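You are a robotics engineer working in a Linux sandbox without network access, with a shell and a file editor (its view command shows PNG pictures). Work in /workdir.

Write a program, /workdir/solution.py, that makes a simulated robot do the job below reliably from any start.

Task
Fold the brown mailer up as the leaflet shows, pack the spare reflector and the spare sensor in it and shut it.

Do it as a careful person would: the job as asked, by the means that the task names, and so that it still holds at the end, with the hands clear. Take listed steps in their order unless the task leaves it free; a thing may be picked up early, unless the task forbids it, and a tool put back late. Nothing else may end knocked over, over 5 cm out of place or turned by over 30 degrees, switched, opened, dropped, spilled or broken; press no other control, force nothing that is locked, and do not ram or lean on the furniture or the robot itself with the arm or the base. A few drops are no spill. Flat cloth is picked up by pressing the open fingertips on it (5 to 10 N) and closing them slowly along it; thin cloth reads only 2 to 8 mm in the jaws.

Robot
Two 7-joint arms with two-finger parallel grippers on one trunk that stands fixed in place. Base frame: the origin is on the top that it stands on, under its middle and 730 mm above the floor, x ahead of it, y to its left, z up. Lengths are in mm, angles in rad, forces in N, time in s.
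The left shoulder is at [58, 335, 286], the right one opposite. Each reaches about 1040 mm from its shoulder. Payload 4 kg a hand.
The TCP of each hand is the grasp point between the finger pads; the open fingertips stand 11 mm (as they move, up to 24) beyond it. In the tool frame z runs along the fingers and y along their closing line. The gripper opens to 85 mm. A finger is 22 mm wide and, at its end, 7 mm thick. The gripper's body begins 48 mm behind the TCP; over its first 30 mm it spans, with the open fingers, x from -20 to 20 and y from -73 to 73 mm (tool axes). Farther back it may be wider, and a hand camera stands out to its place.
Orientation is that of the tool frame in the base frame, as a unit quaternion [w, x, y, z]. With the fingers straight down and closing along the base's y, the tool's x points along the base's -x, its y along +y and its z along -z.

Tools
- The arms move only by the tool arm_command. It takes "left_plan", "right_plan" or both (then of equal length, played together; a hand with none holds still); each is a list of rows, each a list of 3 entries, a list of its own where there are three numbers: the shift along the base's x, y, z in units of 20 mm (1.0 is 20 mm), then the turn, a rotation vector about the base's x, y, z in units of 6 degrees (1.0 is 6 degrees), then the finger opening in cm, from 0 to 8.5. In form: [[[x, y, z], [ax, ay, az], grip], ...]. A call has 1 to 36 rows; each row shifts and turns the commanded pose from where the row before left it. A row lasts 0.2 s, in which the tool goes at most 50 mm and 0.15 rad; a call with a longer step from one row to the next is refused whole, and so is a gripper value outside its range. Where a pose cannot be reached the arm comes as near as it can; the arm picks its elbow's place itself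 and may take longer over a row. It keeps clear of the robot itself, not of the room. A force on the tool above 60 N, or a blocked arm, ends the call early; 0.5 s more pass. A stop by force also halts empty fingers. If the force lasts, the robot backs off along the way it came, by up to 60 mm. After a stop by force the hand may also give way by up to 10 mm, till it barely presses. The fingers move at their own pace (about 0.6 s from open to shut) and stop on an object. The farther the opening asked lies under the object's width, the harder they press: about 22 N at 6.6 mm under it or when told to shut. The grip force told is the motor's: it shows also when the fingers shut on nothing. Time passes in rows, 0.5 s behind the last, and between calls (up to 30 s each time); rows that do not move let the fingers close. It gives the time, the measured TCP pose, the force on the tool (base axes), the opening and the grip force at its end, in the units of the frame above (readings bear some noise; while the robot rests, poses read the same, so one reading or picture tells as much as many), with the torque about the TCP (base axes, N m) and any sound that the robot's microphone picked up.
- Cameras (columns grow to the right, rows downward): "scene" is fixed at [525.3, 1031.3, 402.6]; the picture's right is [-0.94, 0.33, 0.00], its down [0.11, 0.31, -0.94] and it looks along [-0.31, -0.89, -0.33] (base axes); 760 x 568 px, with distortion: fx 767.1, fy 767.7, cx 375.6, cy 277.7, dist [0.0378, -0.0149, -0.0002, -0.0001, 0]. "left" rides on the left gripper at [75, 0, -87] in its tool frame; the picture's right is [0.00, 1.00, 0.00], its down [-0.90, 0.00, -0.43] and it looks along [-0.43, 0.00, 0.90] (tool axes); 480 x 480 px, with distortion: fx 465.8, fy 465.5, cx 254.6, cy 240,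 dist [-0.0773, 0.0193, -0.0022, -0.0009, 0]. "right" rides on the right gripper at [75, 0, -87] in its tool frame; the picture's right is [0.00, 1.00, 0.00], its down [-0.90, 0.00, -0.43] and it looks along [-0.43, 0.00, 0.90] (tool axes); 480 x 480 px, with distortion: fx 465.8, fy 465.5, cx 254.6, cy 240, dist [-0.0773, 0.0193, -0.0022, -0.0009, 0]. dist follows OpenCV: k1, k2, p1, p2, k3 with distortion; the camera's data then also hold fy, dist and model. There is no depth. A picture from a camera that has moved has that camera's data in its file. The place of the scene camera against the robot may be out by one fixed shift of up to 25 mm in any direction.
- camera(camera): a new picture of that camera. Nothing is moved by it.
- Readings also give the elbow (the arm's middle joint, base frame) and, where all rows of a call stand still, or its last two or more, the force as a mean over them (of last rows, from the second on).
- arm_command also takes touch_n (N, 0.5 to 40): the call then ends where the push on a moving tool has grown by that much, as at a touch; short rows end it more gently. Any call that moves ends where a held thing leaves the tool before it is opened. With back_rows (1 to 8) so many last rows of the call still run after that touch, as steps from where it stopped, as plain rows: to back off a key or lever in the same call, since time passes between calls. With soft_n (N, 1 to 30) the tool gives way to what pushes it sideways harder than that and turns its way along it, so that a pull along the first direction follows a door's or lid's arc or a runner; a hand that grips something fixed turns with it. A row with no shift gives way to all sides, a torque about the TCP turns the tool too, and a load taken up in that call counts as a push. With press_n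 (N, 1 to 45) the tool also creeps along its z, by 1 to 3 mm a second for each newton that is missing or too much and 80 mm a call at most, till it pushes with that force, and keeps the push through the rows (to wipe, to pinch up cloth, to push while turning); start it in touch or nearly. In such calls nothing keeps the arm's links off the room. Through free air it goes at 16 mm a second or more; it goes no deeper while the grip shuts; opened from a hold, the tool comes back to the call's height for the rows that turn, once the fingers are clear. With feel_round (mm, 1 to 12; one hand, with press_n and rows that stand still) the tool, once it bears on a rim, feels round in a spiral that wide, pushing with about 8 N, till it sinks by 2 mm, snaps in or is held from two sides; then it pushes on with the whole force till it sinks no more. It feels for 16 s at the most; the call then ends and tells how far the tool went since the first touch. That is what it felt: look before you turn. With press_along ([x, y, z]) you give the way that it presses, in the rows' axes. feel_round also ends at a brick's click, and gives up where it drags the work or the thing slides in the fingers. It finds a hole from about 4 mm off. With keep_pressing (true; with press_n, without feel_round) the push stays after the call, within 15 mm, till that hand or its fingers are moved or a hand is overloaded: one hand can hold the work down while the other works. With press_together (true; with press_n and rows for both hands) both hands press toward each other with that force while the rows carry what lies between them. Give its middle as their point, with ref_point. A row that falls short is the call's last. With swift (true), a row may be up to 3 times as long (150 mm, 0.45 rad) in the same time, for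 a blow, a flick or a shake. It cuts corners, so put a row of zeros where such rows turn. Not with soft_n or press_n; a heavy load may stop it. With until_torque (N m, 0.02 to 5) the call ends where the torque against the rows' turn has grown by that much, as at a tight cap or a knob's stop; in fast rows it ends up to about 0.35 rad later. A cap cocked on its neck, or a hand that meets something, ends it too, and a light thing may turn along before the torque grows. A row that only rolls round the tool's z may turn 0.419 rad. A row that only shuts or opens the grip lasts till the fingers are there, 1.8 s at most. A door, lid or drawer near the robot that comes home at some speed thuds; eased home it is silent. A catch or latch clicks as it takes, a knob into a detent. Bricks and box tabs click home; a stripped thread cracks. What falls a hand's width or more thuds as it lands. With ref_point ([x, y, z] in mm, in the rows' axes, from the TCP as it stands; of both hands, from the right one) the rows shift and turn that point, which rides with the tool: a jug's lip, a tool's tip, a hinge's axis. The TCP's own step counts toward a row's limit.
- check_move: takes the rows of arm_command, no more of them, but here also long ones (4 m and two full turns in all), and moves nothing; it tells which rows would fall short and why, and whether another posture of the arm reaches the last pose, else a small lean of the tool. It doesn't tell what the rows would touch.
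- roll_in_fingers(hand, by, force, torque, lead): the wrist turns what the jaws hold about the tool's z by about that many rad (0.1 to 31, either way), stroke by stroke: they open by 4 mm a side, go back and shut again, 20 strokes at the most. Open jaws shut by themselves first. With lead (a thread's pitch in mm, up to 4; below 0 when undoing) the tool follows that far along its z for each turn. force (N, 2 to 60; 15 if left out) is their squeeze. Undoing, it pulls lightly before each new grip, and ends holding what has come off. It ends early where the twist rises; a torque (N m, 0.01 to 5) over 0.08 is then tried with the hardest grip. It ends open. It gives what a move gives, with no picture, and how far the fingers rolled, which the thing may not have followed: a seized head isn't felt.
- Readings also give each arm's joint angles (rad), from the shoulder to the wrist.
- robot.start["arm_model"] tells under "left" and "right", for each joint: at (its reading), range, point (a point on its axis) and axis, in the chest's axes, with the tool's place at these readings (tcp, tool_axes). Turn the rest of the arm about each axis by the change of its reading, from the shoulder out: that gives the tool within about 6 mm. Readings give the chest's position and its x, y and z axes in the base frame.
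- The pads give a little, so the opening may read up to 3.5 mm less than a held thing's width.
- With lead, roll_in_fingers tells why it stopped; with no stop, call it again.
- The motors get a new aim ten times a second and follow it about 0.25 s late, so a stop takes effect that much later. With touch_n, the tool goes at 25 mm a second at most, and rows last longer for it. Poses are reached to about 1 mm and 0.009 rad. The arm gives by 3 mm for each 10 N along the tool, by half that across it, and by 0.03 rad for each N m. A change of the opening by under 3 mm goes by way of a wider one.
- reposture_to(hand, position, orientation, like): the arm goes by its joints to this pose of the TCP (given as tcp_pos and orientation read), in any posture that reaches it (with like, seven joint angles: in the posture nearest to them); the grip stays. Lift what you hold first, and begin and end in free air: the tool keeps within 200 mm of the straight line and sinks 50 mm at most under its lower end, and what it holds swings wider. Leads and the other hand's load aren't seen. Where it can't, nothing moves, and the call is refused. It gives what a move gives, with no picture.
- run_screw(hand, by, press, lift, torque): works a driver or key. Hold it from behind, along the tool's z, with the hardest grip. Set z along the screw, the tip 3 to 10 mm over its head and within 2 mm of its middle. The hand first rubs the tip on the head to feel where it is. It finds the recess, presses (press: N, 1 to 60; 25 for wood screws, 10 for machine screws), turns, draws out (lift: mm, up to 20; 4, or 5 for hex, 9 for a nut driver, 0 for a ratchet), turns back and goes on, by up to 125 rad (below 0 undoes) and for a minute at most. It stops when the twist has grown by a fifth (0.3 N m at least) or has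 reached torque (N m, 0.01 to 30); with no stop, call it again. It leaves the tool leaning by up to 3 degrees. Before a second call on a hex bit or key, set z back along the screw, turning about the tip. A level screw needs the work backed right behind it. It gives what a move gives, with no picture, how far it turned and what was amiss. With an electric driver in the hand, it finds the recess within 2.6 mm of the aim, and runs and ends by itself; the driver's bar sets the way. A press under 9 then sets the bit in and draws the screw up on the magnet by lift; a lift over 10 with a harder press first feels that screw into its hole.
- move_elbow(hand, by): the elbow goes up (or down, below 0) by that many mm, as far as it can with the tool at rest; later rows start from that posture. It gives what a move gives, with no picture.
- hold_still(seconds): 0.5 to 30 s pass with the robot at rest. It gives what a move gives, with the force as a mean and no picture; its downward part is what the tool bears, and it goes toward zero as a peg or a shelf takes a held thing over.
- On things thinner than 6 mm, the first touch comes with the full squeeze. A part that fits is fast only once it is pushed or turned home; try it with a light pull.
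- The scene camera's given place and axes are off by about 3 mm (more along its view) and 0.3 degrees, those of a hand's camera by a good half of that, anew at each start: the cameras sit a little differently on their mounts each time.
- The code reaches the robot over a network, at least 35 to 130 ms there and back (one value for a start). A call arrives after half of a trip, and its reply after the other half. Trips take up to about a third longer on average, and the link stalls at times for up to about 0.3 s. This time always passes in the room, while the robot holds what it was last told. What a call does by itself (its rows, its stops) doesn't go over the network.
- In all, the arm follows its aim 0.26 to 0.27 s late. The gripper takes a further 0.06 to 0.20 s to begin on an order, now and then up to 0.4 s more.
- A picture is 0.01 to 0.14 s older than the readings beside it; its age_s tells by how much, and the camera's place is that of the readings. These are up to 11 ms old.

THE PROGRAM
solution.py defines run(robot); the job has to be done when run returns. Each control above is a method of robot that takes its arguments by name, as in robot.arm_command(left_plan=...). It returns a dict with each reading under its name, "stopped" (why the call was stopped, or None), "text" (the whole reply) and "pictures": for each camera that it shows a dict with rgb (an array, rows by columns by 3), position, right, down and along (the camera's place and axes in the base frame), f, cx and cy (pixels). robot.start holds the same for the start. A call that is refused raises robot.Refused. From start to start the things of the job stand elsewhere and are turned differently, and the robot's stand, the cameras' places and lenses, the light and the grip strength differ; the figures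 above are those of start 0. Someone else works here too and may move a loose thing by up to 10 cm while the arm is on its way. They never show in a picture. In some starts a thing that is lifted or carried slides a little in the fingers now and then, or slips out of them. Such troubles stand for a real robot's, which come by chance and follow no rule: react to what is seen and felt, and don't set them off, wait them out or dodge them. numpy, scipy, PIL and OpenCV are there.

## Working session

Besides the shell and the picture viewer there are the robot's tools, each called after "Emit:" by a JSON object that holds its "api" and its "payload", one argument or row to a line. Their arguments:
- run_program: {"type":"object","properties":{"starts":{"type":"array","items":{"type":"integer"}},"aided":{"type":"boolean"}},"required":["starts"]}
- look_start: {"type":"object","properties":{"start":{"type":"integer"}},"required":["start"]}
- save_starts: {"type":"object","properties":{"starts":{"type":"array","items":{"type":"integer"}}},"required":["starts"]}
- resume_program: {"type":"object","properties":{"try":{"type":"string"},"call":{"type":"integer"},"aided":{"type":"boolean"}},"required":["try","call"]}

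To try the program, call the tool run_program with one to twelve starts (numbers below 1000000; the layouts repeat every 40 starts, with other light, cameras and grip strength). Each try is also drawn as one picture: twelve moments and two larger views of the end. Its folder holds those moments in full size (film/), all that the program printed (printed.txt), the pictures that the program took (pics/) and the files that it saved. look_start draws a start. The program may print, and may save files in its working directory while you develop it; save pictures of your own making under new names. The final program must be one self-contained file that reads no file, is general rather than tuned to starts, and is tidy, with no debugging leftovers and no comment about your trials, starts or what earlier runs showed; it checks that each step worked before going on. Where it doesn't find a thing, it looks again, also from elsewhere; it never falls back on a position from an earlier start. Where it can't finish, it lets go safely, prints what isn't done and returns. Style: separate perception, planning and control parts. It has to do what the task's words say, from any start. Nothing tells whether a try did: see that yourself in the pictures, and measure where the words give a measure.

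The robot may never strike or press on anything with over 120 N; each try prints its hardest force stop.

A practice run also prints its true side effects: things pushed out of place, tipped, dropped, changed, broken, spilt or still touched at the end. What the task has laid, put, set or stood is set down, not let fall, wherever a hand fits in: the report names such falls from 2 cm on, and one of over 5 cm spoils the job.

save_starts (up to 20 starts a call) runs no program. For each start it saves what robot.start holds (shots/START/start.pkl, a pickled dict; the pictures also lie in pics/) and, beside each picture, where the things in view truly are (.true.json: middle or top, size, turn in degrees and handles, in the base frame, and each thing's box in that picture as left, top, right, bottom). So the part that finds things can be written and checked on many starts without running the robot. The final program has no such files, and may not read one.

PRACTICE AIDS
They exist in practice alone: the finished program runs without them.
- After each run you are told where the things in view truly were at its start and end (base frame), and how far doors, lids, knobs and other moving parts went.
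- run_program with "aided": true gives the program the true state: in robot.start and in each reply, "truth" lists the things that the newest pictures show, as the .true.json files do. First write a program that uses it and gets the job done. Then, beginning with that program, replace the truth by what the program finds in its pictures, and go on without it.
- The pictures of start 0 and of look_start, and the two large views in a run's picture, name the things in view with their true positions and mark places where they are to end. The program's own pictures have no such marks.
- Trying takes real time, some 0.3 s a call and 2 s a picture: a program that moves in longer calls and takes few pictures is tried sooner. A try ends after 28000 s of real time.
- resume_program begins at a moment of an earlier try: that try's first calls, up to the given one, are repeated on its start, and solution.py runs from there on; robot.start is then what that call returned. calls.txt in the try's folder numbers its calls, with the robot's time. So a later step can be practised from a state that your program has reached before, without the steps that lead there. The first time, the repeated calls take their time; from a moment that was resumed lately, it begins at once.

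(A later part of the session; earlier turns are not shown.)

```bash
cd /workdir && cat src/b_see.py src/b_items.py
```

```text
# ------------------------------------------------------------------------------------------
# Perception
# ------------------------------------------------------------------------------------------

CARD_TINT = vec(1.0, 0.82, 0.595)
CAMERA_PLACE = vec(75, 0, -87)
CAMERA_AXES = tool_frame(vec(-0.43, 0, 0.9), Y)
MOUNT_ERROR = vec(1.7, 1.7, 2.5, 0.18, 0.18, 0.18)
COARSE = 2
LOWEST_FOLD = {"front ear": -60, "lid": -21, "tuck": -15}


class View:
    """A hand camera's picture. mount corrects the camera's place and axes, gain its colour cast."""

    def __init__(self, camera, picture, opening, mount=np.zeros(6), gain=np.ones(3)):
        self.camera, self.picture = camera, picture
        self.given = vec(*picture["position"]), np.column_stack([picture[k] for k in ("right", "down", "along")])
        self.set_mount(mount)
        fingers = [(part - CAMERA_PLACE) @ CAMERA_AXES @ self.axes.T + self.position for part in finger_parts(opening)]
        self.clear = cv2.dilate(self.fill(fingers), np.ones((9, 9))) == 0
        self.set_gain(gain)

    def set_mount(self, mount):
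        position, axes = self.given
        self.position, self.axes = position + axes @ mount[:3], axes @ turn(mount[3:])

    def set_gain(self, gain):
        self.rgb = (np.asarray(self.picture["rgb"]) * gain).astype(np.float32)
        red, green, blue = np.moveaxis(np.log(cv2.GaussianBlur(self.rgb, (0, 0), 0.8) + 4), 2, 0)
        self.warmth, self.greenness = red - blue, green - (red + blue) / 2
        lit = self.clear & (self.rgb.max(2) > 30)
        self.card = lit & (self.warmth > 0.3) & (self.warmth < 0.85) & (abs(self.greenness - 0.07) < 0.13)
        self.blue = lit & (self.warmth < -0.03) & (abs(self.greenness) < 0.1)
        self.tan = np.where(self.clear, self.rgb[..., 0] - self.rgb[..., 2], np.nan)
        known = cv2.morphologyEx((self.card | self.blue).astype(np.uint8), cv2.MORPH_CLOSE, np.ones((7, 7)))
        contrast = np.tanh(cv2.morphologyEx(red, cv2.MORPH_GRADIENT, np.ones((3, 3))) / 0.2) - 0.45
        self.area_evidence, self.line_evidence = (
            cv2.resize(image, None, fx=1 / COARSE, fy=1 / COARSE, interpolation=cv2.INTER_AREA)
            for image in (1.1 * self.card - 0.9 * self.blue - 0.1 * self.clear, contrast * known))

    def project(self, points):
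        """Pixels of points; far outside the picture for those that the camera does not face."""
        local = (points - self.position) @ self.axes
        depth = np.maximum(local[..., 2], 1)
        x, y = local[..., 0] / depth, local[..., 1] / depth
        k1, k2, p1, p2, k3 = self.picture.get("dist", np.zeros(5))
        r2 = np.minimum(x * x + y * y, 1)
        radial = 1 + r2 * (k1 + r2 * (k2 + r2 * k3))
        near = r2 < 1
        column = x * radial + near * (2 * p1 * x * y + p2 * (r2 + 2 * x * x))
        row = y * radial + near * (2 * p2 * x * y + p1 * (r2 + 2 * y * y))
        focus = self.picture["f"], self.picture.get("fy", self.picture["f"])
        return np.stack([column, row], -1) * focus + (self.picture["cx"], self.picture["cy"])

    def sample(self, image, pixels, outside=0.0):
        pixels = np.clip(pixels, -1e4, 1e4).astype(np.float32)
        return cv2.remap(image.astype(np.float32), pixels[..., 0], pixels[..., 1], cv2.INTER_LINEAR,
                         borderValue=(outside,) * 4)

    def on_plane(self, image, grid, height, outside=0.0):
        """The image as it lies on the level plane at that height."""
        return self.sample(image, self.project(grid.points + height * UP), outside)

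    def fill(self, bodies, shrink=1):
        """The mask of these convex bodies, each given by its corners."""
        mask = np.zeros(np.array(np.shape(self.picture["rgb"])[:2]) // shrink, np.uint8)
        for corners in bodies:
            pixels = (np.clip(self.project(corners), -2e4, 2e4) + 0.5) / shrink - 0.5
            cv2.fillPoly(mask, [cv2.convexHull(np.round(pixels * 8).astype(np.int32))], 1, shift=3)
        return mask

    def rays(self, rows, columns):
        x, y = (columns - self.picture["cx"]) / self.picture["f"], (rows - self.picture["cy"]) / self.picture["f"]
        return np.column_stack([x, y, np.ones(len(x))]) @ self.axes.T


class Grid:
    """Square cells on the bench's plane; rows go along y and columns along x."""

    def __init__(self, centre, half, cell):
        self.cell = cell
        self.corner = vec(*centre[:2]) - half
        xs, ys = (self.corner[k] + cell * np.arange(int(2 * half[k] / cell) + 1) for k in (0, 1))
        self.points = np.stack([*np.meshgrid(xs, ys), np.zeros((len(ys), len(xs)))], -1)

    def cells(self, points):
        return (np.asarray(points)[..., :2] - self.corner) / self.cell

    def fill(self, polygons):
        mask = np.zeros(self.points.shape[:2], np.uint8)
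        for polygon in polygons:
            cv2.fillPoly(mask, [np.round(self.cells(polygon) * 8).astype(np.int32)], 1, shift=3)
        return mask


BENCH = Grid((250, 0), vec(500, 900), 5)


def search_blank(views):
    """The flat blank's rough place from anywhere on the bench, and the share of it that shows as card."""
    card = sum(view.on_plane(view.card, BENCH, CARD) for view in views)
    blue = sum(view.on_plane(view.blue, BENCH, CARD) for view in views)
    evidence = ((card - blue) / np.maximum(card + blue, 1) - 0.2 * (card + blue < 0.5)).astype(np.float32)
    window, best = Grid((0, 0), vec(350, 350), BENCH.cell), (-1, None)
    for yaw in range(-180, 180, 3):
        shape = window.fill(Mailer({"x": 0, "y": 0, "yaw": yaw}).outlines().values()).astype(np.float32)
        score = cv2.filter2D(evidence, -1, shape / shape.sum(), borderType=cv2.BORDER_CONSTANT)
        row, column = np.unravel_index(score.argmax(), score.shape)
        if score[row, column] > best[0]:
            x, y, _ = BENCH.points[row, column]
            best = score[row, column], Mailer({"x": x, "y": y, "yaw": yaw})
    return best[1], best[0]


def blank_edges():
    """Points along the panels' edges: the panel's number, the point and the outward direction."""
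    edges = []
    for number, (*_, outline) in enumerate(PANELS.values()):
        for a, b in zip(outline, np.roll(outline, -1, 0)):
            for point in np.linspace(a, b, int(np.linalg.norm(b - a) // 7) + 2)[1:-1]:
                u, v, _ = abs(point)
                tab_or_notch = (u > 238 and 20 < v < 50) or (u < 14 and v > 120)
                if number and not tab_or_notch:
                    outward = np.cross(unit(b - a), UP)
                    edges.append((number, point + 0.3 * outward, outward))
    return tuple(map(np.array, zip(*edges)))


EDGE_PANEL, EDGE_POINT, EDGE_OUTWARD = blank_edges()


def place_points(mailer, panels, points):
    rotations, shifts = map(np.array, zip(*mailer.placements().values()))
    return np.einsum("nij,nj->ni", rotations[panels], points) + shifts[panels]


def render(view, mailer):
    """A coarse picture of the mailer, in which each flat stretch of card has its own number."""
    labels, nearest = np.zeros(view.area_evidence.shape, np.uint8), np.full(view.area_evidence.shape, np.inf)
    numbers = {}
    for name, corners in mailer.slabs().items():
        parent = PANELS[name][0]
        numbers[name] = numbers[parent] if parent and abs(mailer[name]) < 50 else len(numbers) + 1
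        rows, columns = np.nonzero(view.fill([corners], COARSE))
        normal, depths = corners[len(corners) // 2] - corners[0], (corners - view.position) @ view.axes[:, 2]
        slant = view.rays(COARSE * (rows + 0.5), COARSE * (columns + 0.5)) @ normal
        depth = (corners.mean(0) - view.position) @ normal / np.where(slant == 0, 1e-9, slant)
        depth = np.clip(depth, depths.min(), depths.max())
        ahead = depth < nearest[rows, columns]
        labels[rows[ahead], columns[ahead]], nearest[rows[ahead], columns[ahead]] = numbers[name], depth[ahead]
    return labels


def match_edges(view, mailer, reach):
    """Where the picture shows the mailer's silhouette, within reach mm of where it is expected."""
    middle = place_points(mailer, EDGE_PANEL, EDGE_POINT)
    normal = place_points(mailer, EDGE_PANEL, EDGE_POINT + UP) - middle
    sight = view.position - middle
    distance = np.linalg.norm(sight, axis=1)
    facing = (sight * normal).sum(1) / distance
    local = EDGE_POINT + np.sign(facing)[:, None] * UP * CARD / 2
    pixels = view.project(place_points(mailer, EDGE_PANEL, local))
    along = view.project(place_points(mailer, EDGE_PANEL, local + np.cross(UP, EDGE_OUTWARD))) - pixels
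    outward = view.project(place_points(mailer, EDGE_PANEL, local + EDGE_OUTWARD)) - pixels
    across = along[:, ::-1] * (1, -1) / (np.linalg.norm(along, axis=1, keepdims=True) + 1e-9)
    across *= np.sign((across * outward).sum(1, keepdims=True))
    scale = view.picture["f"] / distance
    longest = np.ceil(min(2 * reach, 18)) + 5
    steps = np.arange(-longest, longest + 0.1, 0.5)
    lines = pixels[:, None] + steps[:, None] * across[:, None]
    tan = view.sample(view.tan, lines, np.nan)
    card = view.sample(view.card, lines)
    drop = np.zeros_like(tan)
    drop[:, 6:-2] = (tan[:, 4:-4] - tan[:, 8:]) / np.maximum(tan[:, :-8], 15) * (card[:, :-8] > 0.9)
    drop = np.nan_to_num(drop)
    offset = abs(steps) / np.maximum(reach * scale, 2.5)[:, None]
    peak = np.clip((drop * (offset < 1) * (1 - 0.4 * offset ** 2)).argmax(1), 1, len(steps) - 2)
    before, top, after = (drop[np.arange(len(peak)), peak + k] for k in (-1, 0, 1))
    found = steps[peak] + 0.25 * (before - after) / np.minimum(before - 2 * top + after, -1e-6)
    beyond = pixels[:, None] + (scale[:, None] * (3, 6))[..., None] * across[:, None]
    good = (top > 0.25) & (top >= before) & (top >= after) & (abs(facing) > 0.1)
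    good &= view.sample(view.fill(mailer.slabs().values()), beyond).max(1) < 0.5
    return EDGE_PANEL[good], local[good], (pixels + found[:, None] * across)[good], across[good] / scale[good, None]


def refine_mailer(views, mailer, spread, reaches=(8, 5, 3, 2), mounts=None):
    """Fits the values named in spread to the edges seen; with mounts, also the cameras' mounts."""
    names, cameras = list(spread), list(mounts or ())
    prior = np.concatenate([[mailer[name] for name in names]] + [np.zeros(6) for _ in cameras])
    sigma = np.concatenate([list(spread.values())] + [MOUNT_ERROR for _ in cameras])
    values = np.concatenate([prior[:len(names)]] + [mounts[camera] for camera in cameras])

    def apply(values):
        for camera, mount in zip(cameras, values[len(names):].reshape(-1, 6)):
            mounts[camera] = mount
            for view in views:
                if view.camera == camera:
                    view.set_mount(mount)
        return mailer.changed(dict(zip(names, values)))

    def errors(values, matches):
        fitted = apply(values)
        return np.concatenate([((view.project(place_points(fitted, panels, local)) - target) * across).sum(1)
                               for view, (panels, local, target, across) in zip(views, matches)])

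    for reach in reaches:
        matches = [match_edges(view, apply(values), reach) for view in views]
        error = errors(values, matches)
        slopes = np.column_stack([(errors(values + 0.01 * step, matches) - error) / 0.01
                                  for step in np.eye(len(values))])
        change = np.zeros(len(values))
        for width in reach * vec(1, 0.6, 0.4, 0.3, 0.3):
            weight = 0.3 / (1 + ((error + slopes @ change) / width) ** 2) ** 2
            certainty = slopes.T @ (slopes * weight[:, None]) + np.diag(sigma ** -2.0)
            change = np.linalg.solve(certainty, (prior - values) / sigma ** 2 - slopes.T @ (weight * error))
        values = values + change
    return apply(values)


def agreement(views, mailer, lines):
    """How well the mailer's silhouette, and if asked the lines between its panels, fit the views."""
    score = 0.0
    for view in views:
        pixel = COARSE * np.linalg.norm(view.position - mailer.origin) / view.picture["f"]
        labels = render(view, mailer) if lines else view.fill(mailer.slabs().values(), COARSE)
        score += view.area_evidence[labels > 0].sum() * pixel ** 2 / 60
        if lines:
            score += view.line_evidence[cv2.morphologyEx(labels, cv2.MORPH_GRADIENT, np.ones((3, 3))) > 0].sum() * pixel / 8
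    return score


def mismatch(views, mailer):
    """The share of the mailer's silhouette that shows bare bench, or that card beside it would add."""
    wrong = total = 0
    for view in views:
        shape = view.fill(mailer.slabs().values())
        core, rim, near = (cv2.erode(shape, np.ones((5, 5))), cv2.dilate(shape, np.ones((5, 5))),
                           cv2.dilate(shape, np.ones((41, 41))))
        core &= 1 - view.fill([mailer.inside()])
        wrong += view.blue[core > 0].sum() + view.card[near > rim].sum()
        total += view.card[shape > 0].sum()
    return (wrong + 1) / (total + 1)


def track_mailer(views, mailer, doubts=(), shift=0):
    """The mailer as the views show it. The folds named in doubts may be far from what was expected;
    shift is how far it may have slid beyond a few mm."""
    def scan(name, candidates, lines):
        scores = [agreement(views, mailer.changed({name: value}), lines) - abs(value - expected[name]) / 30
                  for value in candidates]
        return mailer.changed({name: candidates[np.argmax(scores)]})

    expected = mailer
    for reach in (shift, shift / 2, shift / 4, shift / 8) if shift else ():
        for name, size in (("x", 1), ("y", 1), ("yaw", 0.4)):
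            mailer = scan(name, mailer[name] + size * np.linspace(-reach, reach, 21), False)
    for lines in (False, True):
        for name in doubts:
            lowest = LOWEST_FOLD.get(name if isinstance(name, str) else name[0], 0)
            mailer = scan(name, np.append(np.arange(lowest, 100, 3), expected[name]), lines)
        spread = {name: 3 for name in list(PANELS)[1:] if mailer[name] > 3 or name in doubts}
        mailer = refine_mailer(views, mailer, {"x": 6, "y": 6, "yaw": 2, **spread}, (4, 3, 2) if lines else (10, 6, 4))
    return mailer


def card_gain(views, mailer):
    """The channel gains that give the card in these views its known tint."""
    pixels = np.concatenate([view.rgb[(view.fill(mailer.outlines().values()) > 0) & view.card] for view in views])
    pixels = pixels[pixels[:, 0] <= max(245, np.percentile(pixels[:, 0], 10))] if len(pixels) else pixels
    if len(pixels) < 2000:
        return np.ones(3)
    gain = CARD_TINT / np.median(pixels, 0)
    return gain / gain.mean()


def bench_map(views, mailer):
    """The cells that show as the mailer's bench with nothing standing on it."""
    blank = BENCH.fill(mailer.outlines().values())
    seen = (sum(view.on_plane(view.blue, BENCH, 0) for view in views) > 0.5) | (blank > 0)
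    seen = cv2.morphologyEx(seen.astype(np.uint8), cv2.MORPH_CLOSE, np.ones((3, 3)))
    _, parts = cv2.connectedComponents(cv2.morphologyEx(seen, cv2.MORPH_OPEN, np.ones((5, 5))))
    return parts == np.bincount(parts[blank > 0]).argmax()


def item_colour(view, name):
    """The pixels that have this item's colour."""
    if name == "reflector":
        return (view.warmth > 0.2) & (view.greenness < -0.12)
    bench = np.median(view.warmth[view.blue]) if view.blue.any() else -0.2
    return (view.warmth < bench - 0.25) & (view.rgb[..., 2] > 30) & (view.greenness < 0.12)


def fit_outline(view, item, reach, yaws):
    """The item's pose, within reach mm and at one of yaws, whose top has the sharpest four edges in the view."""
    half, best = int(reach + item.length / 2) + 3, (-1, None)
    a, b = np.meshgrid(np.arange(-half, half + 1), np.arange(-half, half + 1))
    span = np.arange(half - reach, half + reach + 1)
    for yaw in yaws:
        along, across = heading(yaw), heading(yaw + 90)
        points = item.centre + item.height * UP + a[..., None] * along + b[..., None] * across
        patch = np.log(view.sample(view.rgb, view.project(points)) + 20)
        ends = cv2.blur(cv2.Sobel(patch, -1, 1, 0, scale=0.25), (1, item.width - 8))
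        sides = cv2.blur(cv2.Sobel(patch, -1, 0, 1, scale=0.25), (item.length - 8, 1))
        ends, sides = (np.tanh(np.linalg.norm(edges, axis=2) / 0.5) for edges in (ends, sides))
        score = np.prod([ends[np.ix_(span, span + k * (item.length // 2))]
                         * sides[np.ix_(span + k * (item.width // 2), span)] for k in (1, -1)], 0) ** 0.25
        row, column = np.unravel_index(score.argmax(), score.shape)
        if score[row, column] > best[0]:
            centre = item.centre + (column - reach) * along + (row - reach) * across
            best = score[row, column], Item(item.name, centre, yaw)
    return best


def judge_item(view, item):
    """The share of the item that has its colour, and of the ground round it that is bench or card."""
    body, inner, outer = (view.fill([np.vstack([item.outline(margin, z) for z in (0, item.height)])]) > 0
                          for margin in (-3, 5, 20))
    colour, ring = item_colour(view, item.name), outer & ~inner
    ground = (view.blue | view.card) & ~colour
    return colour[body].sum() / max(body.sum(), 1), ground[ring].sum() / max(ring.sum(), 1)


def search_item(views, name, bench):
    """The item, if one of the views shows it on the bench or in the mailer, and how surely."""
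    near_bench = cv2.dilate(bench.astype(np.uint8), np.ones((17, 17))) > 0
    best = None, 0.27
    for view in views:
        colour = near_bench & (view.on_plane(item_colour(view, name), BENCH, Item.SIZES[name][2]) > 0.3)
        colour = cv2.morphologyEx(colour.astype(np.uint8), cv2.MORPH_CLOSE, np.ones((3, 3)))
        _, _, stats, middles = cv2.connectedComponentsWithStats(colour)
        for area, middle in zip(stats[1:, cv2.CC_STAT_AREA] * BENCH.cell ** 2, middles[1:]):
            guess = Item(name, BENCH.corner + BENCH.cell * middle, 0)
            if not 500 < area < 9000 or judge_item(view, guess)[1] < 0.35:
                continue
            _, item = fit_outline(view, guess, 26, range(0, 180, 5))
            sharpness, item = fit_outline(view, item, 3, item.yaw + np.arange(-4, 5))
            coloured, clear = judge_item(view, item)
            score = sharpness * min(1, 0.3 + 2 * coloured) * clear * unit(view.position - item.centre)[2] ** 0.5
            DBG_FIT.append((name, views.index(view), item.centre[:2], item.yaw, *np.round([sharpness, coloured, clear, score], 2)))  #DBG
            if score > best[1]:
                best = item, score
    return best


class Eyes:
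    """The hand cameras, with what the blank has taught of their mounts and colour casts."""

    def __init__(self, arms):
        self.arms = arms
        self.mounts = {hand: np.zeros(6) for hand in HANDS}
        self.gains = {hand: np.ones(3) for hand in HANDS}

    def view(self, hand):
        return View(hand, self.arms.picture(hand), self.arms.opening(hand), self.mounts[hand], self.gains[hand])

    def calibrate(self, views, mailer):
        """Learns from views of the flat blank from several sides, and returns the blank's exact place."""
        for hand in HANDS:
            own = [view for view in views if view.camera == hand]
            self.gains[hand] = self.gains[hand] * card_gain(own, mailer)
            for view in own:
                view.set_gain(self.gains[hand])
        spread = {"x": 10, "y": 10, "yaw": 3}
        mailer = refine_mailer(views, mailer, spread, (15, 8, 5))
        return refine_mailer(views, mailer, spread, (6, 4, 3, 2), self.mounts)
```

```bash
cd /workdir && cat src/c_plan.py src/c_control.py
```

```text
# ------------------------------------------------------------------------------------------
# Planning
# ------------------------------------------------------------------------------------------

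WORK_PLACE = {"x": 280.0, "y": 0.0, "yaw": 90.0}
SLIDE = 100


def eased(hand, waypoint):
    """The waypoint, shifted level toward or from the shoulder till the arm is at ease there."""
    point, rotation, opening = waypoint
    wrist = wrist_from_shoulder(hand, point, rotation)
    outward = heading(bearing(wrist))
    point = point + max(np.sqrt(max(NEAREST ** 2 - wrist[2] ** 2, 0)) - wrist @ outward, 0) * outward
    for _ in range(30):
        if np.linalg.norm(wrist_from_shoulder(hand, point, rotation)) > FARTHEST or wrist_bend(hand, point, rotation) > MOST_BEND:
            point = point - 8 * outward
    return point, rotation, opening


def free_route(hand, start, goal, height=0, wound=0.0):
    """Waypoints up, over at that height or above, and down to goal. They turn the way that the last joint,
    wound as far as given, allows, and keep within the arm's reach."""
    (p0, r0, _), (p1, r1, opening) = start, goal
    height = max(p0[2], p1[2], height)
    (az0, lean0), (az1, lean1) = tool_angles(r0), tool_angles(r1)
    out0, out1 = (bearing(wrist_from_shoulder(hand, p, r)) for p, r in ((p0, r0), (p1, r1)))
    twist = wrap(az1 - out1) - (wound + wrap(az0 - out0 - wound)) + out1 - out0
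    path = []
    for k in np.linspace(0, 1, int(max(abs(twist) / 33, np.linalg.norm((p1 - p0)[:2]) / 130)) + 2):
        point, rotation = vec(*(p0 + k * (p1 - p0))[:2], height), turn(lean0 + k * (lean1 - lean0)) @ tool(az0 + k * twist)
        path.append(eased(hand, (point, rotation, opening if k else start[2])))
    return path + [goal]


def within_reach(hand, waypoint):
    wrist = wrist_from_shoulder(hand, *waypoint[:2])
    twist = wrap(tool_angles(waypoint[1])[0] - bearing(wrist))
    return NEAREST - 1 <= np.linalg.norm(wrist) <= FARTHEST and abs(twist) <= 150 and abs(bearing(wrist)) < 125


def hand_balls(waypoint):
    """Balls (x, y, z, radius) that cover the fingers, the gripper, its camera and the wrist."""
    position, rotation, opening = waypoint
    balls = [(0, k * y, z, radius) for k in (1, -1) for y, z, radius in
             ((opening / 2 + 4, 8, 11), (opening / 2 + 8, -16, 13), (opening / 2 + 18, -42, 15), (58, -75, 15))]
    balls += [(0, 0, -z, 44) for z in range(110, 340, 45)]
    balls += [(82, 0, -97, 22), (58, 28, -152, 28), (58, -28, -152, 28), (-40, 0, -100, 20)]
    balls = np.array(balls, float)
    balls[:, :3] = balls[:, :3] @ rotation.T + position
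    return balls


def gap(balls, others):
    distances = np.linalg.norm(balls[:, None, :3] - others[:, :3], axis=2)
    return (distances - balls[:, None, 3] - others[:, 3]).min()


def robot_balls():
    """Balls that cover the two arms' columns and the mast between them."""
    balls = [(x, y, z, 48 if z < 220 else 68) for x, y, _ in SHOULDER.values() for z in range(10, 320, 30)]
    balls += [(0, 0, 20, 52), (25, 0, 70, 40)] + [(-0.125 * z, 0, z, 32) for z in range(70, 700, 35)]
    return np.array(balls, float)


def obstacle_balls(mailer, items=()):
    """Balls on the robot's fixed parts, on what stands up of the mailer, and on these items."""
    points = [outline.mean(0) + k * (point - outline.mean(0)) for outline in mailer.outlines().values()
              for a, b in zip(outline, np.roll(outline, -1, 0))
              for point in np.linspace(a, b, int(np.linalg.norm(b - a) // 25) + 2) for k in (1, 0.6, 0.2)]
    balls = [(*point, 3) for point in points if point[2] > 8]
    balls += [(*(item.centre + 10 * UP + k * item.length * heading(item.yaw)), item.width / 2)
              for item in items for k in (-0.3, 0, 0.3)]
    return np.vstack([robot_balls(), *balls])


class Crease:
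    """A point on a crease whose panel lies along flat and folds toward rise; paths for shut fingers on it."""

    def __init__(self, point, flat, rise=UP):
        self.point, self.flat, self.rise = point, flat, rise

    def along(self, angle):
        return self.flat * cos(angle) + self.rise * sin(angle)

    def at(self, angle, radius):
        return self.point + radius * self.along(angle)

    def push(self, rotation, angle, radius):
        """The fingertips on the panel's outer face."""
        inward = self.along(angle + 90)
        return tips_against(self.at(angle, radius) - inward * CARD / 2, inward, rotation)

    def sweep(self, rotation, angles, radius):
        return [self.push(rotation, angle, radius) for angle in angles]

    def beside(self, rotation, distance, height):
        """The fingertips that far from the crease and that high above the bench."""
        return tips_on(vec(*(self.point + distance * self.flat)[:2], height), rotation)

    def prop(self, rotation, angle, length, bite=0, under=20):
        """The fingers' side against the free edge of the rising panel."""
        return self.beside(rotation, length * cos(angle) + CARD / 2 * sin(angle) + 13 - bite,
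                           max(1.5, CARD / 2 + length * sin(angle) - under))


class SideWall:
    """Waypoints for the hand that rolls a side wall. The wall's folds are those of its outer panel, of the
    narrow strip on its top, and of its inner panel."""

    V = 30

    def __init__(self, mailer, side):
        self.mailer, self.side = mailer, side
        self.rotation = mailer.tool(0, 17)
        self.crease = Crease(mailer.point(side * 108, self.V, CARD / 2), side * mailer.u)

    def at(self, u, z, opening=0, tilt=0, width=0):
        """The fingertips about u and at the height z when they stand that wide; tilt leans the wrist inward."""
        rotation = self.mailer.tool(0, 17, -self.side * tilt)
        return with_grip(tips_on(self.mailer.point(self.side * u, self.V, z), rotation, width), opening)

    def astride(self, z, width):
        """The fingers open by that width, the outer one on the upright wall."""
        return self.at(110 - width / 2, z, width, width=width)

    def under_edge(self, outer, inner, clear=0):
        point = self.crease.at(outer, 70) + 62 * self.crease.along(outer + inner) + (13 + clear) * self.crease.flat
        return tips_on(vec(*point[:2], max(4, point[2] - 25)), self.rotation)

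    def on_inner_panel(self, outer, top, inner, radius, opening=0):
        """The finger that is nearer the mailer's middle on the inner panel, at these three folds."""
        along, rotation = self.crease.along, self.rotation
        point = self.crease.at(outer, 63) + 7 * along(outer + top) + radius * along(outer + top + inner)
        inward = along(outer + top + inner + 90)
        finger = -np.sign(rotation[:, 1] @ self.crease.flat)
        middle = rotation @ vec(0, finger * (opening / 2 + 3.5), 0)
        lead = ((tip_corners(opening, (finger,)) @ rotation.T - middle) @ inward).max()
        return tips_at(point - (lead + CARD / 2) * inward - middle, rotation, opening)

    def on_top(self, v, z, opening=0):
        return with_grip(tips_on(self.mailer.point(self.side * 104, v, z), self.mailer.tool(0, 12)), opening)


def front_crease(mailer, u):
    return Crease(mailer.point(u, -66.5, CARD / 2), -mailer.v)


def front_pinch(mailer, u, azimuth):
    """The way in to the raised front wall, ending with the wall pinched."""
    crease, rotation = front_crease(mailer, u), mailer.tool(azimuth, 20)
    path = [tips_at(crease.at(angle, 38), rotation, opening) for angle, opening in ((48, 60), (58, 40), (66, 20), (70, 0))]
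    return [drawn_back(path[0], 35)] + path


def carried(waypoint, mailer, goal):
    """The waypoint of a hand that holds the mailer, once the mailer has come to goal."""
    rotation = goal.frame @ mailer.frame.T
    return goal.origin + rotation @ (waypoint[0] - mailer.origin), rotation @ waypoint[1], waypoint[2]


def front_lift(mailer, u, frame):
    """The two strokes in which the fingers' narrow side raises the flat front wall by its edge: a short one by
    friction, and a long one from below."""
    crease, rotation = front_crease(mailer, u), mailer.tool(*frame)
    short = ((0, -7, -5), (0, -7, 3), (0, -7, 3), (0, 10, 3), (10, 13, 3), (20, 15, 3), (30, 15, 4))
    long = ((0, -3, -22), (0, -10, -14), (0, -10, -2), (10, 10, 9), (20, 10, 10), (32, 10, 13), (45, 9, 16), (57, 7, 18),
            (68, 5, 18), (80, 3, 18))
    return [[crease.beside(rotation, 63 * cos(angle) + 11 - bite, 63 * sin(angle) - under) for angle, bite, under in stroke]
            for stroke in (short, long)]


def plan_handles(mailer, goal):
    """Ways to raise the front wall and carry the blank to goal by it, the best first. Each gives the lifting
    hand's side, its place along the wall, its frame for the lift, its azimuth for the pinch, and the place and
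    frame of the pinning hand."""
    fixed, options = robot_balls(), []
    for side, u, azimuth, lean in product((1, -1), (40, 10, -40, 70, -70), (-90, 90), (0, -10, 10)):
        _, lift = front_lift(mailer, side * u, (0, 0, side * lean))
        pinch = front_pinch(mailer, side * u, side * azimuth)[-1]
        poses = [lift[2], lift[-1], pinch]
        if not all(within_reach(HAND[side], pose) for pose in poses + [carried(pinch, mailer, goal)]):
            continue
        lifter = np.vstack([hand_balls(pose) for pose in poses])
        if gap(lifter, fixed) < 12:
            continue
        for pin_u, pin_v, pin_azimuth, pin_lean in product((0, -20, -45, -80), (45, 20), (180, -78, 0), (0, 12)):
            place, frame = (side * (u + pin_u), pin_v, CARD), (side * pin_azimuth, pin_lean)
            pin = tips_on(mailer.point(*place), mailer.tool(*frame), OPEN)
            if abs(place[0]) > 110 or not within_reach(HAND[-side], pin):
                continue
            room = min(gap(hand_balls(pin), fixed), gap(hand_balls(pin), lifter))
            if room > 10:
                cost = (abs(lean) + pin_lean + abs(u - 40) / 8 + abs(pin_u) / 4 + (azimuth > 0) * 5
                        + (pin_azimuth != 180) * 6 + max(0, 25 - room) - side)
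                options.append((cost, side, side * u, (0, 0, side * lean), side * azimuth, place, frame))
    return [option[1:] for option in sorted(options, key=lambda option: option[0])]


def between(mailer, goal, share):
    values = {name: mailer[name] + share * (goal[name] - mailer[name]) for name in ("x", "y")}
    return mailer.changed({**values, "yaw": mailer["yaw"] + share * wrap(goal["yaw"] - mailer["yaw"])})


def work_area(stations):
    """How far each cell lies from all that the flat blank sweeps on its way through the stations and from
    where the fingers work round it at the last."""
    flat = [Mailer({name: station[name] for name in WORK_PLACE}) for station in stations]
    flat.append(flat[-1].changed({"x": flat[-1]["x"] + SLIDE}))
    swept = [outline for a, b in zip(flat, flat[1:]) for share in np.linspace(0, 1, 12)
             for outline in between(a, b, share).outlines().values()]
    swept.append([flat[-2].point(u, v, 0) for u, v in ((268, -20), (268, 45), (195, 120), (-195, 120), (-268, 45), (-268, -20))])
    return cv2.distanceTransform(1 - BENCH.fill(swept), cv2.DIST_L2, 5) * BENCH.cell


def room_for(item, distances):
    """The least of the distances under the item."""
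    under = BENCH.fill([item.outline()]) > 0
    return distances[under].min() if under.any() else 0.0


class Grasp:
    """A hand's hold on an item: across its width, the wrist leaning along its length toward the camera.
    The hand may come skewed, offset along the item, or aside, so that the closing fingers slide the item."""

    def __init__(self, hand, item, half_turn, lean, skew=0, offset=0, aside=0):
        self.hand, self.item, self.half_turn, self.lean = hand, item, half_turn, lean
        self.skew, self.offset, self.aside = skew, offset, aside

    def pose(self, centre, azimuth, opening):
        """The waypoint for the item standing at centre with its length along azimuth."""
        rotation = turn(UP, azimuth) @ tool(0, self.lean)
        point = centre + self.offset * heading(azimuth) + 3 * UP + 6 * rotation[:, 2] * (1, 1, 0)
        return with_grip(tips_on(point, rotation, self.item.width), opening)

    def pick(self):
        azimuth = self.item.yaw + self.half_turn
        opening = min(OPEN, self.item.width + 26 + 2 * abs(self.aside))
        return self.pose(self.item.centre + self.aside * heading(azimuth + 90), azimuth + self.skew, opening)

    def hover(self):
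        return drawn_back(self.pick(), 70)

    def put(self, centre, azimuth):
        return self.pose(centre, azimuth, self.item.width - 8)


def plan_grasps(item, obstacles, bench, leans):
    """Holds on the item that the hands can take, the best first."""
    options, spare = [], (OPEN - item.width) / 2 - 5
    for hand, half_turn, lean, skew, offset, aside in product(HANDS, (0, 180), leans, (0, 12, -12, 22, -22), (0, 15),
                                                              (0, spare, -spare)):
        grasp = Grasp(hand, item, half_turn, lean, skew, offset, aside)
        pick = grasp.pick()
        if abs(aside) + abs(skew) > spare + 12 or not all(within_reach(hand, pose) for pose in (pick, grasp.hover(), shifted(pick, 35 * UP))):
            continue
        balls = hand_balls(pick)
        room = gap(balls, obstacles)
        if room > 5:
            columns, rows = np.clip(BENCH.cells(balls).astype(int), 0, np.array(bench.shape[::-1]) - 1).T
            awkward = abs(lean) * (2 if lean < 0 else 1) + 2.5 * abs(skew) + offset + 1.5 * abs(aside)
            across = max(0, -SIDE[hand] * item.centre[1])
            options.append((awkward + across / 4 + 2 * (~bench[rows, columns]).sum() + 2 * max(0, 25 - room), grasp))
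    return [grasp for _, grasp in sorted(options, key=lambda option: option[0])]


def plan_spots(item, free, work, side):
    """Places on that side of the work place where the item can wait, its length pointing ahead; the best first."""
    wanted = vec(265, work["y"] + side * 320, 0)
    spots = [Item(item.name, (x, work["y"] + side * y), 0) for x in range(190, 420, 15) for y in range(230, 560, 15)]
    spots = [spot for spot in spots if room_for(spot, free) > 18]
    return sorted(spots, key=lambda spot: np.linalg.norm(spot.centre - wanted))


def way_to_spot(grasp, spot, height=35):
    """The way of the lifted item from where it lies to above the spot."""
    start = shifted(with_grip(grasp.pick(), grasp.item.width - 8), height * UP)
    return free_route(grasp.hand, start, shifted(grasp.put(spot.centre, spot.yaw), height * UP))[:-1]


def slot_in(mailer, item, side):
    return mailer.point(side * (60 - 0.55 * item.width), 5, CARD)


def way_to_slot(grasp, mailer, side):
    """The way of the lifted item: low to the mailer's side, then over the side wall to above its slot."""
    azimuth, near = mailer["yaw"] - 90, np.sign((grasp.item.centre - mailer.origin) @ mailer.u)
    gate = Item(grasp.item.name, mailer.point(near * 215, -12, 0), azimuth)
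    low, slot = way_to_spot(grasp, gate), grasp.put(slot_in(mailer, grasp.item, side), azimuth)
    over = shifted(slot, 84 * UP)
    high = (vec(*low[-1][0][:2], over[0][2]), *over[1:])
    return low + [high, shifted(over, -8 * mailer.v), over]


def way_is_free(hand, way, obstacles):
    return all(within_reach(hand, pose) and gap(hand_balls(pose), obstacles) > 5 for pose in way)


# ------------------------------------------------------------------------------------------
# Control
# ------------------------------------------------------------------------------------------


class StepFailed(Exception):
    """A step did not come out as it should."""


class DeadEnd(Exception):
    """Trying the step again will not help."""


class Arms:
    """Takes the hands through waypoints (position, rotation, opening); None keeps an entry as it is."""

    ROWS = 36
    CRUISE = 150
    HOME = [1.05, 0.2, 1.03, 1.65, -0.17, 1.39, 0.0]

    def __init__(self, robot):
        self.robot = robot
        self.reply = robot.start
        self.aim = {hand: self.pose(hand) for hand in HANDS}
        self.grip = {hand: float(np.clip(self.opening(hand), 0, OPEN)) for hand in HANDS}
        self.clicks = 0
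        dbg_note(robot.start)  #DBG

    def pose(self, hand):
        w, x, y, z = self.reply[hand + "_orientation"]
        return vec(*self.reply[hand + "_tcp_pos"]), Rotation.from_quat([x, y, z, w]).as_matrix()

    def force(self, hand):
        return vec(*self.reply[hand + "_contact_force"])

    def opening(self, hand):
        return self.reply[hand + "_opening"]

    def swing(self, hand):  #DBG
        outward = heading(bearing(wrist_from_shoulder(hand, *self.pose(hand))) + SIDE[hand] * 90)  #DBG
        return (self.reply[hand + "_elbow"] - SHOULDER[hand]) @ outward  #DBG

    def elbow_sticks_out(self, hand, goal):
        """Whether the elbow stands outward of the wrist, and would come outward of the shoulder at goal."""
        now, then = (bearing(wrist_from_shoulder(hand, *pose[:2])) for pose in (self.here(hand), goal))
        elbow = self.reply[hand + "_elbow"] - SHOULDER[hand]
        return SIDE[hand] * (turn(UP, -now) @ elbow)[1] > 20 and SIDE[hand] * (turn(UP, then - now) @ elbow)[1] > 0

    def here(self, hand):
        return (*self.aim[hand], self.grip[hand])

    def picture(self, camera):
        reply = self.robot.camera(camera=camera)
        dbg_note(reply, camera)  #DBG
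        return reply["pictures"][camera]

    def _rows(self, paths, speed, spin):
        """Rows for each hand, the waypoint that each row leads to, and the waypoints filled in."""
        rows, filled, owner = {hand: [] for hand in paths}, {hand: [] for hand in paths}, []
        for i in range(max(map(len, paths.values()))):
            steps = {}
            for hand, path in paths.items():
                last = filled[hand][-1] if i else self.here(hand)
                new = [old if entry is None else entry for entry, old in zip(path[min(i, len(path) - 1)], last)]
                filled[hand].append(new)
                steps[hand] = new[0] - last[0], turn_vector(new[1] @ last[1].T), new[2]
            count = int(max(1, *(np.ceil(max(np.linalg.norm(shift) / speed, np.linalg.norm(twist) / spin))
                                 for shift, twist, _ in steps.values())))
            for hand, (shift, twist, opening) in steps.items():
                rows[hand] += [[(shift / count / 20).tolist(), (twist / count / 6).tolist(), opening / 10]] * count
            owner += [i] * count
        return rows, owner, filled

    def move(self, paths, speed=45, spin=8, carrying=False, **options):
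        """Plays the paths together, at speed mm and spin degrees a row. Tells whether they ran to their end."""
        rows, owner, filled = self._rows(paths, speed, spin)
        for first in range(0, len(owner), self.ROWS):
            plans = {hand + "_plan": rows[hand][first:first + self.ROWS] for hand in paths}
            self.reply = self.robot.arm_command(**plans, **options)
            self.clicks += sum(line.count("click") for line in self.reply["text"].split("\n") if "heard" in line)
            stopped, short = self.reply["stopped"], "out of reach" in self.reply["text"]
            dbg_note(self.reply)  #DBG
            if stopped or short:
                break
        dbg_move(self, filled)  #DBG
        for hand in paths:
            self.aim[hand] = self.pose(hand) if stopped or short else tuple(filled[hand][-1][:2])
            self.grip[hand] = filled[hand][-1][2]
        if stopped and "left the tool" in stopped and not carrying:
            row = first + int(stopped.split("row ")[1].split()[0].strip(":")) - 1
            rest = owner[min(row, len(owner) - 1)]
            return self.move({hand: filled[hand][rest:] for hand in paths}, speed, spin, **options)
        return not stopped and not short

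    def follow(self, hand, path, speed=45, spin=8, **options):
        return self.move({hand: path}, speed, spin, **options)

    def feel(self, hand, shift, force, speed=5):
        """Goes straight on by shift, or till the tool meets that force. Returns how far it went."""
        (position, rotation), length = self.aim[hand], np.linalg.norm(shift)
        if self.follow(hand, [(position + shift, None, None)], speed, carrying=True, touch_n=force):
            return length
        gone = (self.pose(hand)[0] - position) @ shift / length
        if "row's line" in (self.reply["stopped"] or ""):
            self.aim[hand] = position + gone * shift / length, rotation
        return gone

    def trouble(self):
        return self.reply["stopped"] or "out of reach"

    def route(self, hand, goal, height=CRUISE):
        wound = -SIDE[hand] * np.degrees(self.reply[hand + "_joint angles"][6])
        return free_route(hand, self.here(hand), goal, height, wound)

    def routes(self, goals, height=CRUISE):
        """Routes of equal length for these hands, so that they come down together."""
        paths = {hand: self.route(hand, goal, height) for hand, goal in goals.items()}
        length = max(map(len, paths.values()))
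        for path in paths.values():
            path[-1:-1] = [path[-2]] * (length - len(path))
        return paths

    def travel(self, goals, height=CRUISE):
        """Goes through free air to a waypoint for each hand, and comes to rest there. What the readings then
        show of a lasting offset is taken into the aim."""
        def go():
            return self.move({hand: path + path[-1:] * 3 for hand, path in self.routes(goals, height).items()}, spin=8.4)

        for hand, goal in goals.items():
            if self.elbow_sticks_out(hand, goal):
                self.go_home(hand)
        if not go():
            for hand in [hand for hand in goals if f"{hand} hand out of reach" in self.reply["text"]]:
                self.go_home(hand)
            if self.reply["stopped"] or not go():
                raise StepFailed(f"a hand did not get to its place ({self.trouble()})")
        for hand in goals:
            self.aim[hand] = 0.7 * self.aim[hand][0] + 0.3 * self.pose(hand)[0], self.aim[hand][1]

    def go_home(self, hand):
        """Brings the arm by its joints, high over the bench, into a plain posture with the elbow tucked in."""
        position, rotation, opening = self.here(hand)
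        lifted = eased(hand, (vec(*position[:2], max(position[2], 330)), rotation, opening))
        if not self.follow(hand, [lifted]) and self.reply["stopped"]:
            raise StepFailed(f"the {hand} hand cannot rise ({self.trouble()})")
        with suppress(self.robot.Refused):
            self.reply = self.robot.reposture_to(hand=hand, position=[420, SIDE[hand] * 250, 330],
                                                 orientation=[0, 1, 0, 0], like=self.HOME)
            dbg_note(self.reply); dbg("REPOSTURE", hand, self.pose(hand)[0], "sw%.0f" % self.swing(hand), self.reply["stopped"])  #DBG
            self.aim[hand] = self.pose(hand)

    def draw_in(self):
        """Draws hands that stand far out in along their own arms, where nothing can be in the way."""
        for hand in HANDS:
            position, rotation, _ = self.here(hand)
            if SIDE[hand] * position[1] > 400:
                near = SHOULDER[hand] * (1, 1, 0) + 230 * heading(bearing(position - SHOULDER[hand])) + 400 * UP
                self.follow(hand, [(near, rotation, None)], 35)

    def reaches(self, paths):
        """Asks the robot whether the hands can go along these paths together."""
        rows, _, _ = self._rows(paths, 1000, 90)
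        try:
            reply = self.robot.check_move(**{hand + "_plan": rows[hand] for hand in paths})
        except self.robot.Refused:
            return False
        NCALL[0] += 1; dbg("check", *paths, reply["text"][:200])  #DBG
        return "short" not in reply["text"]
```

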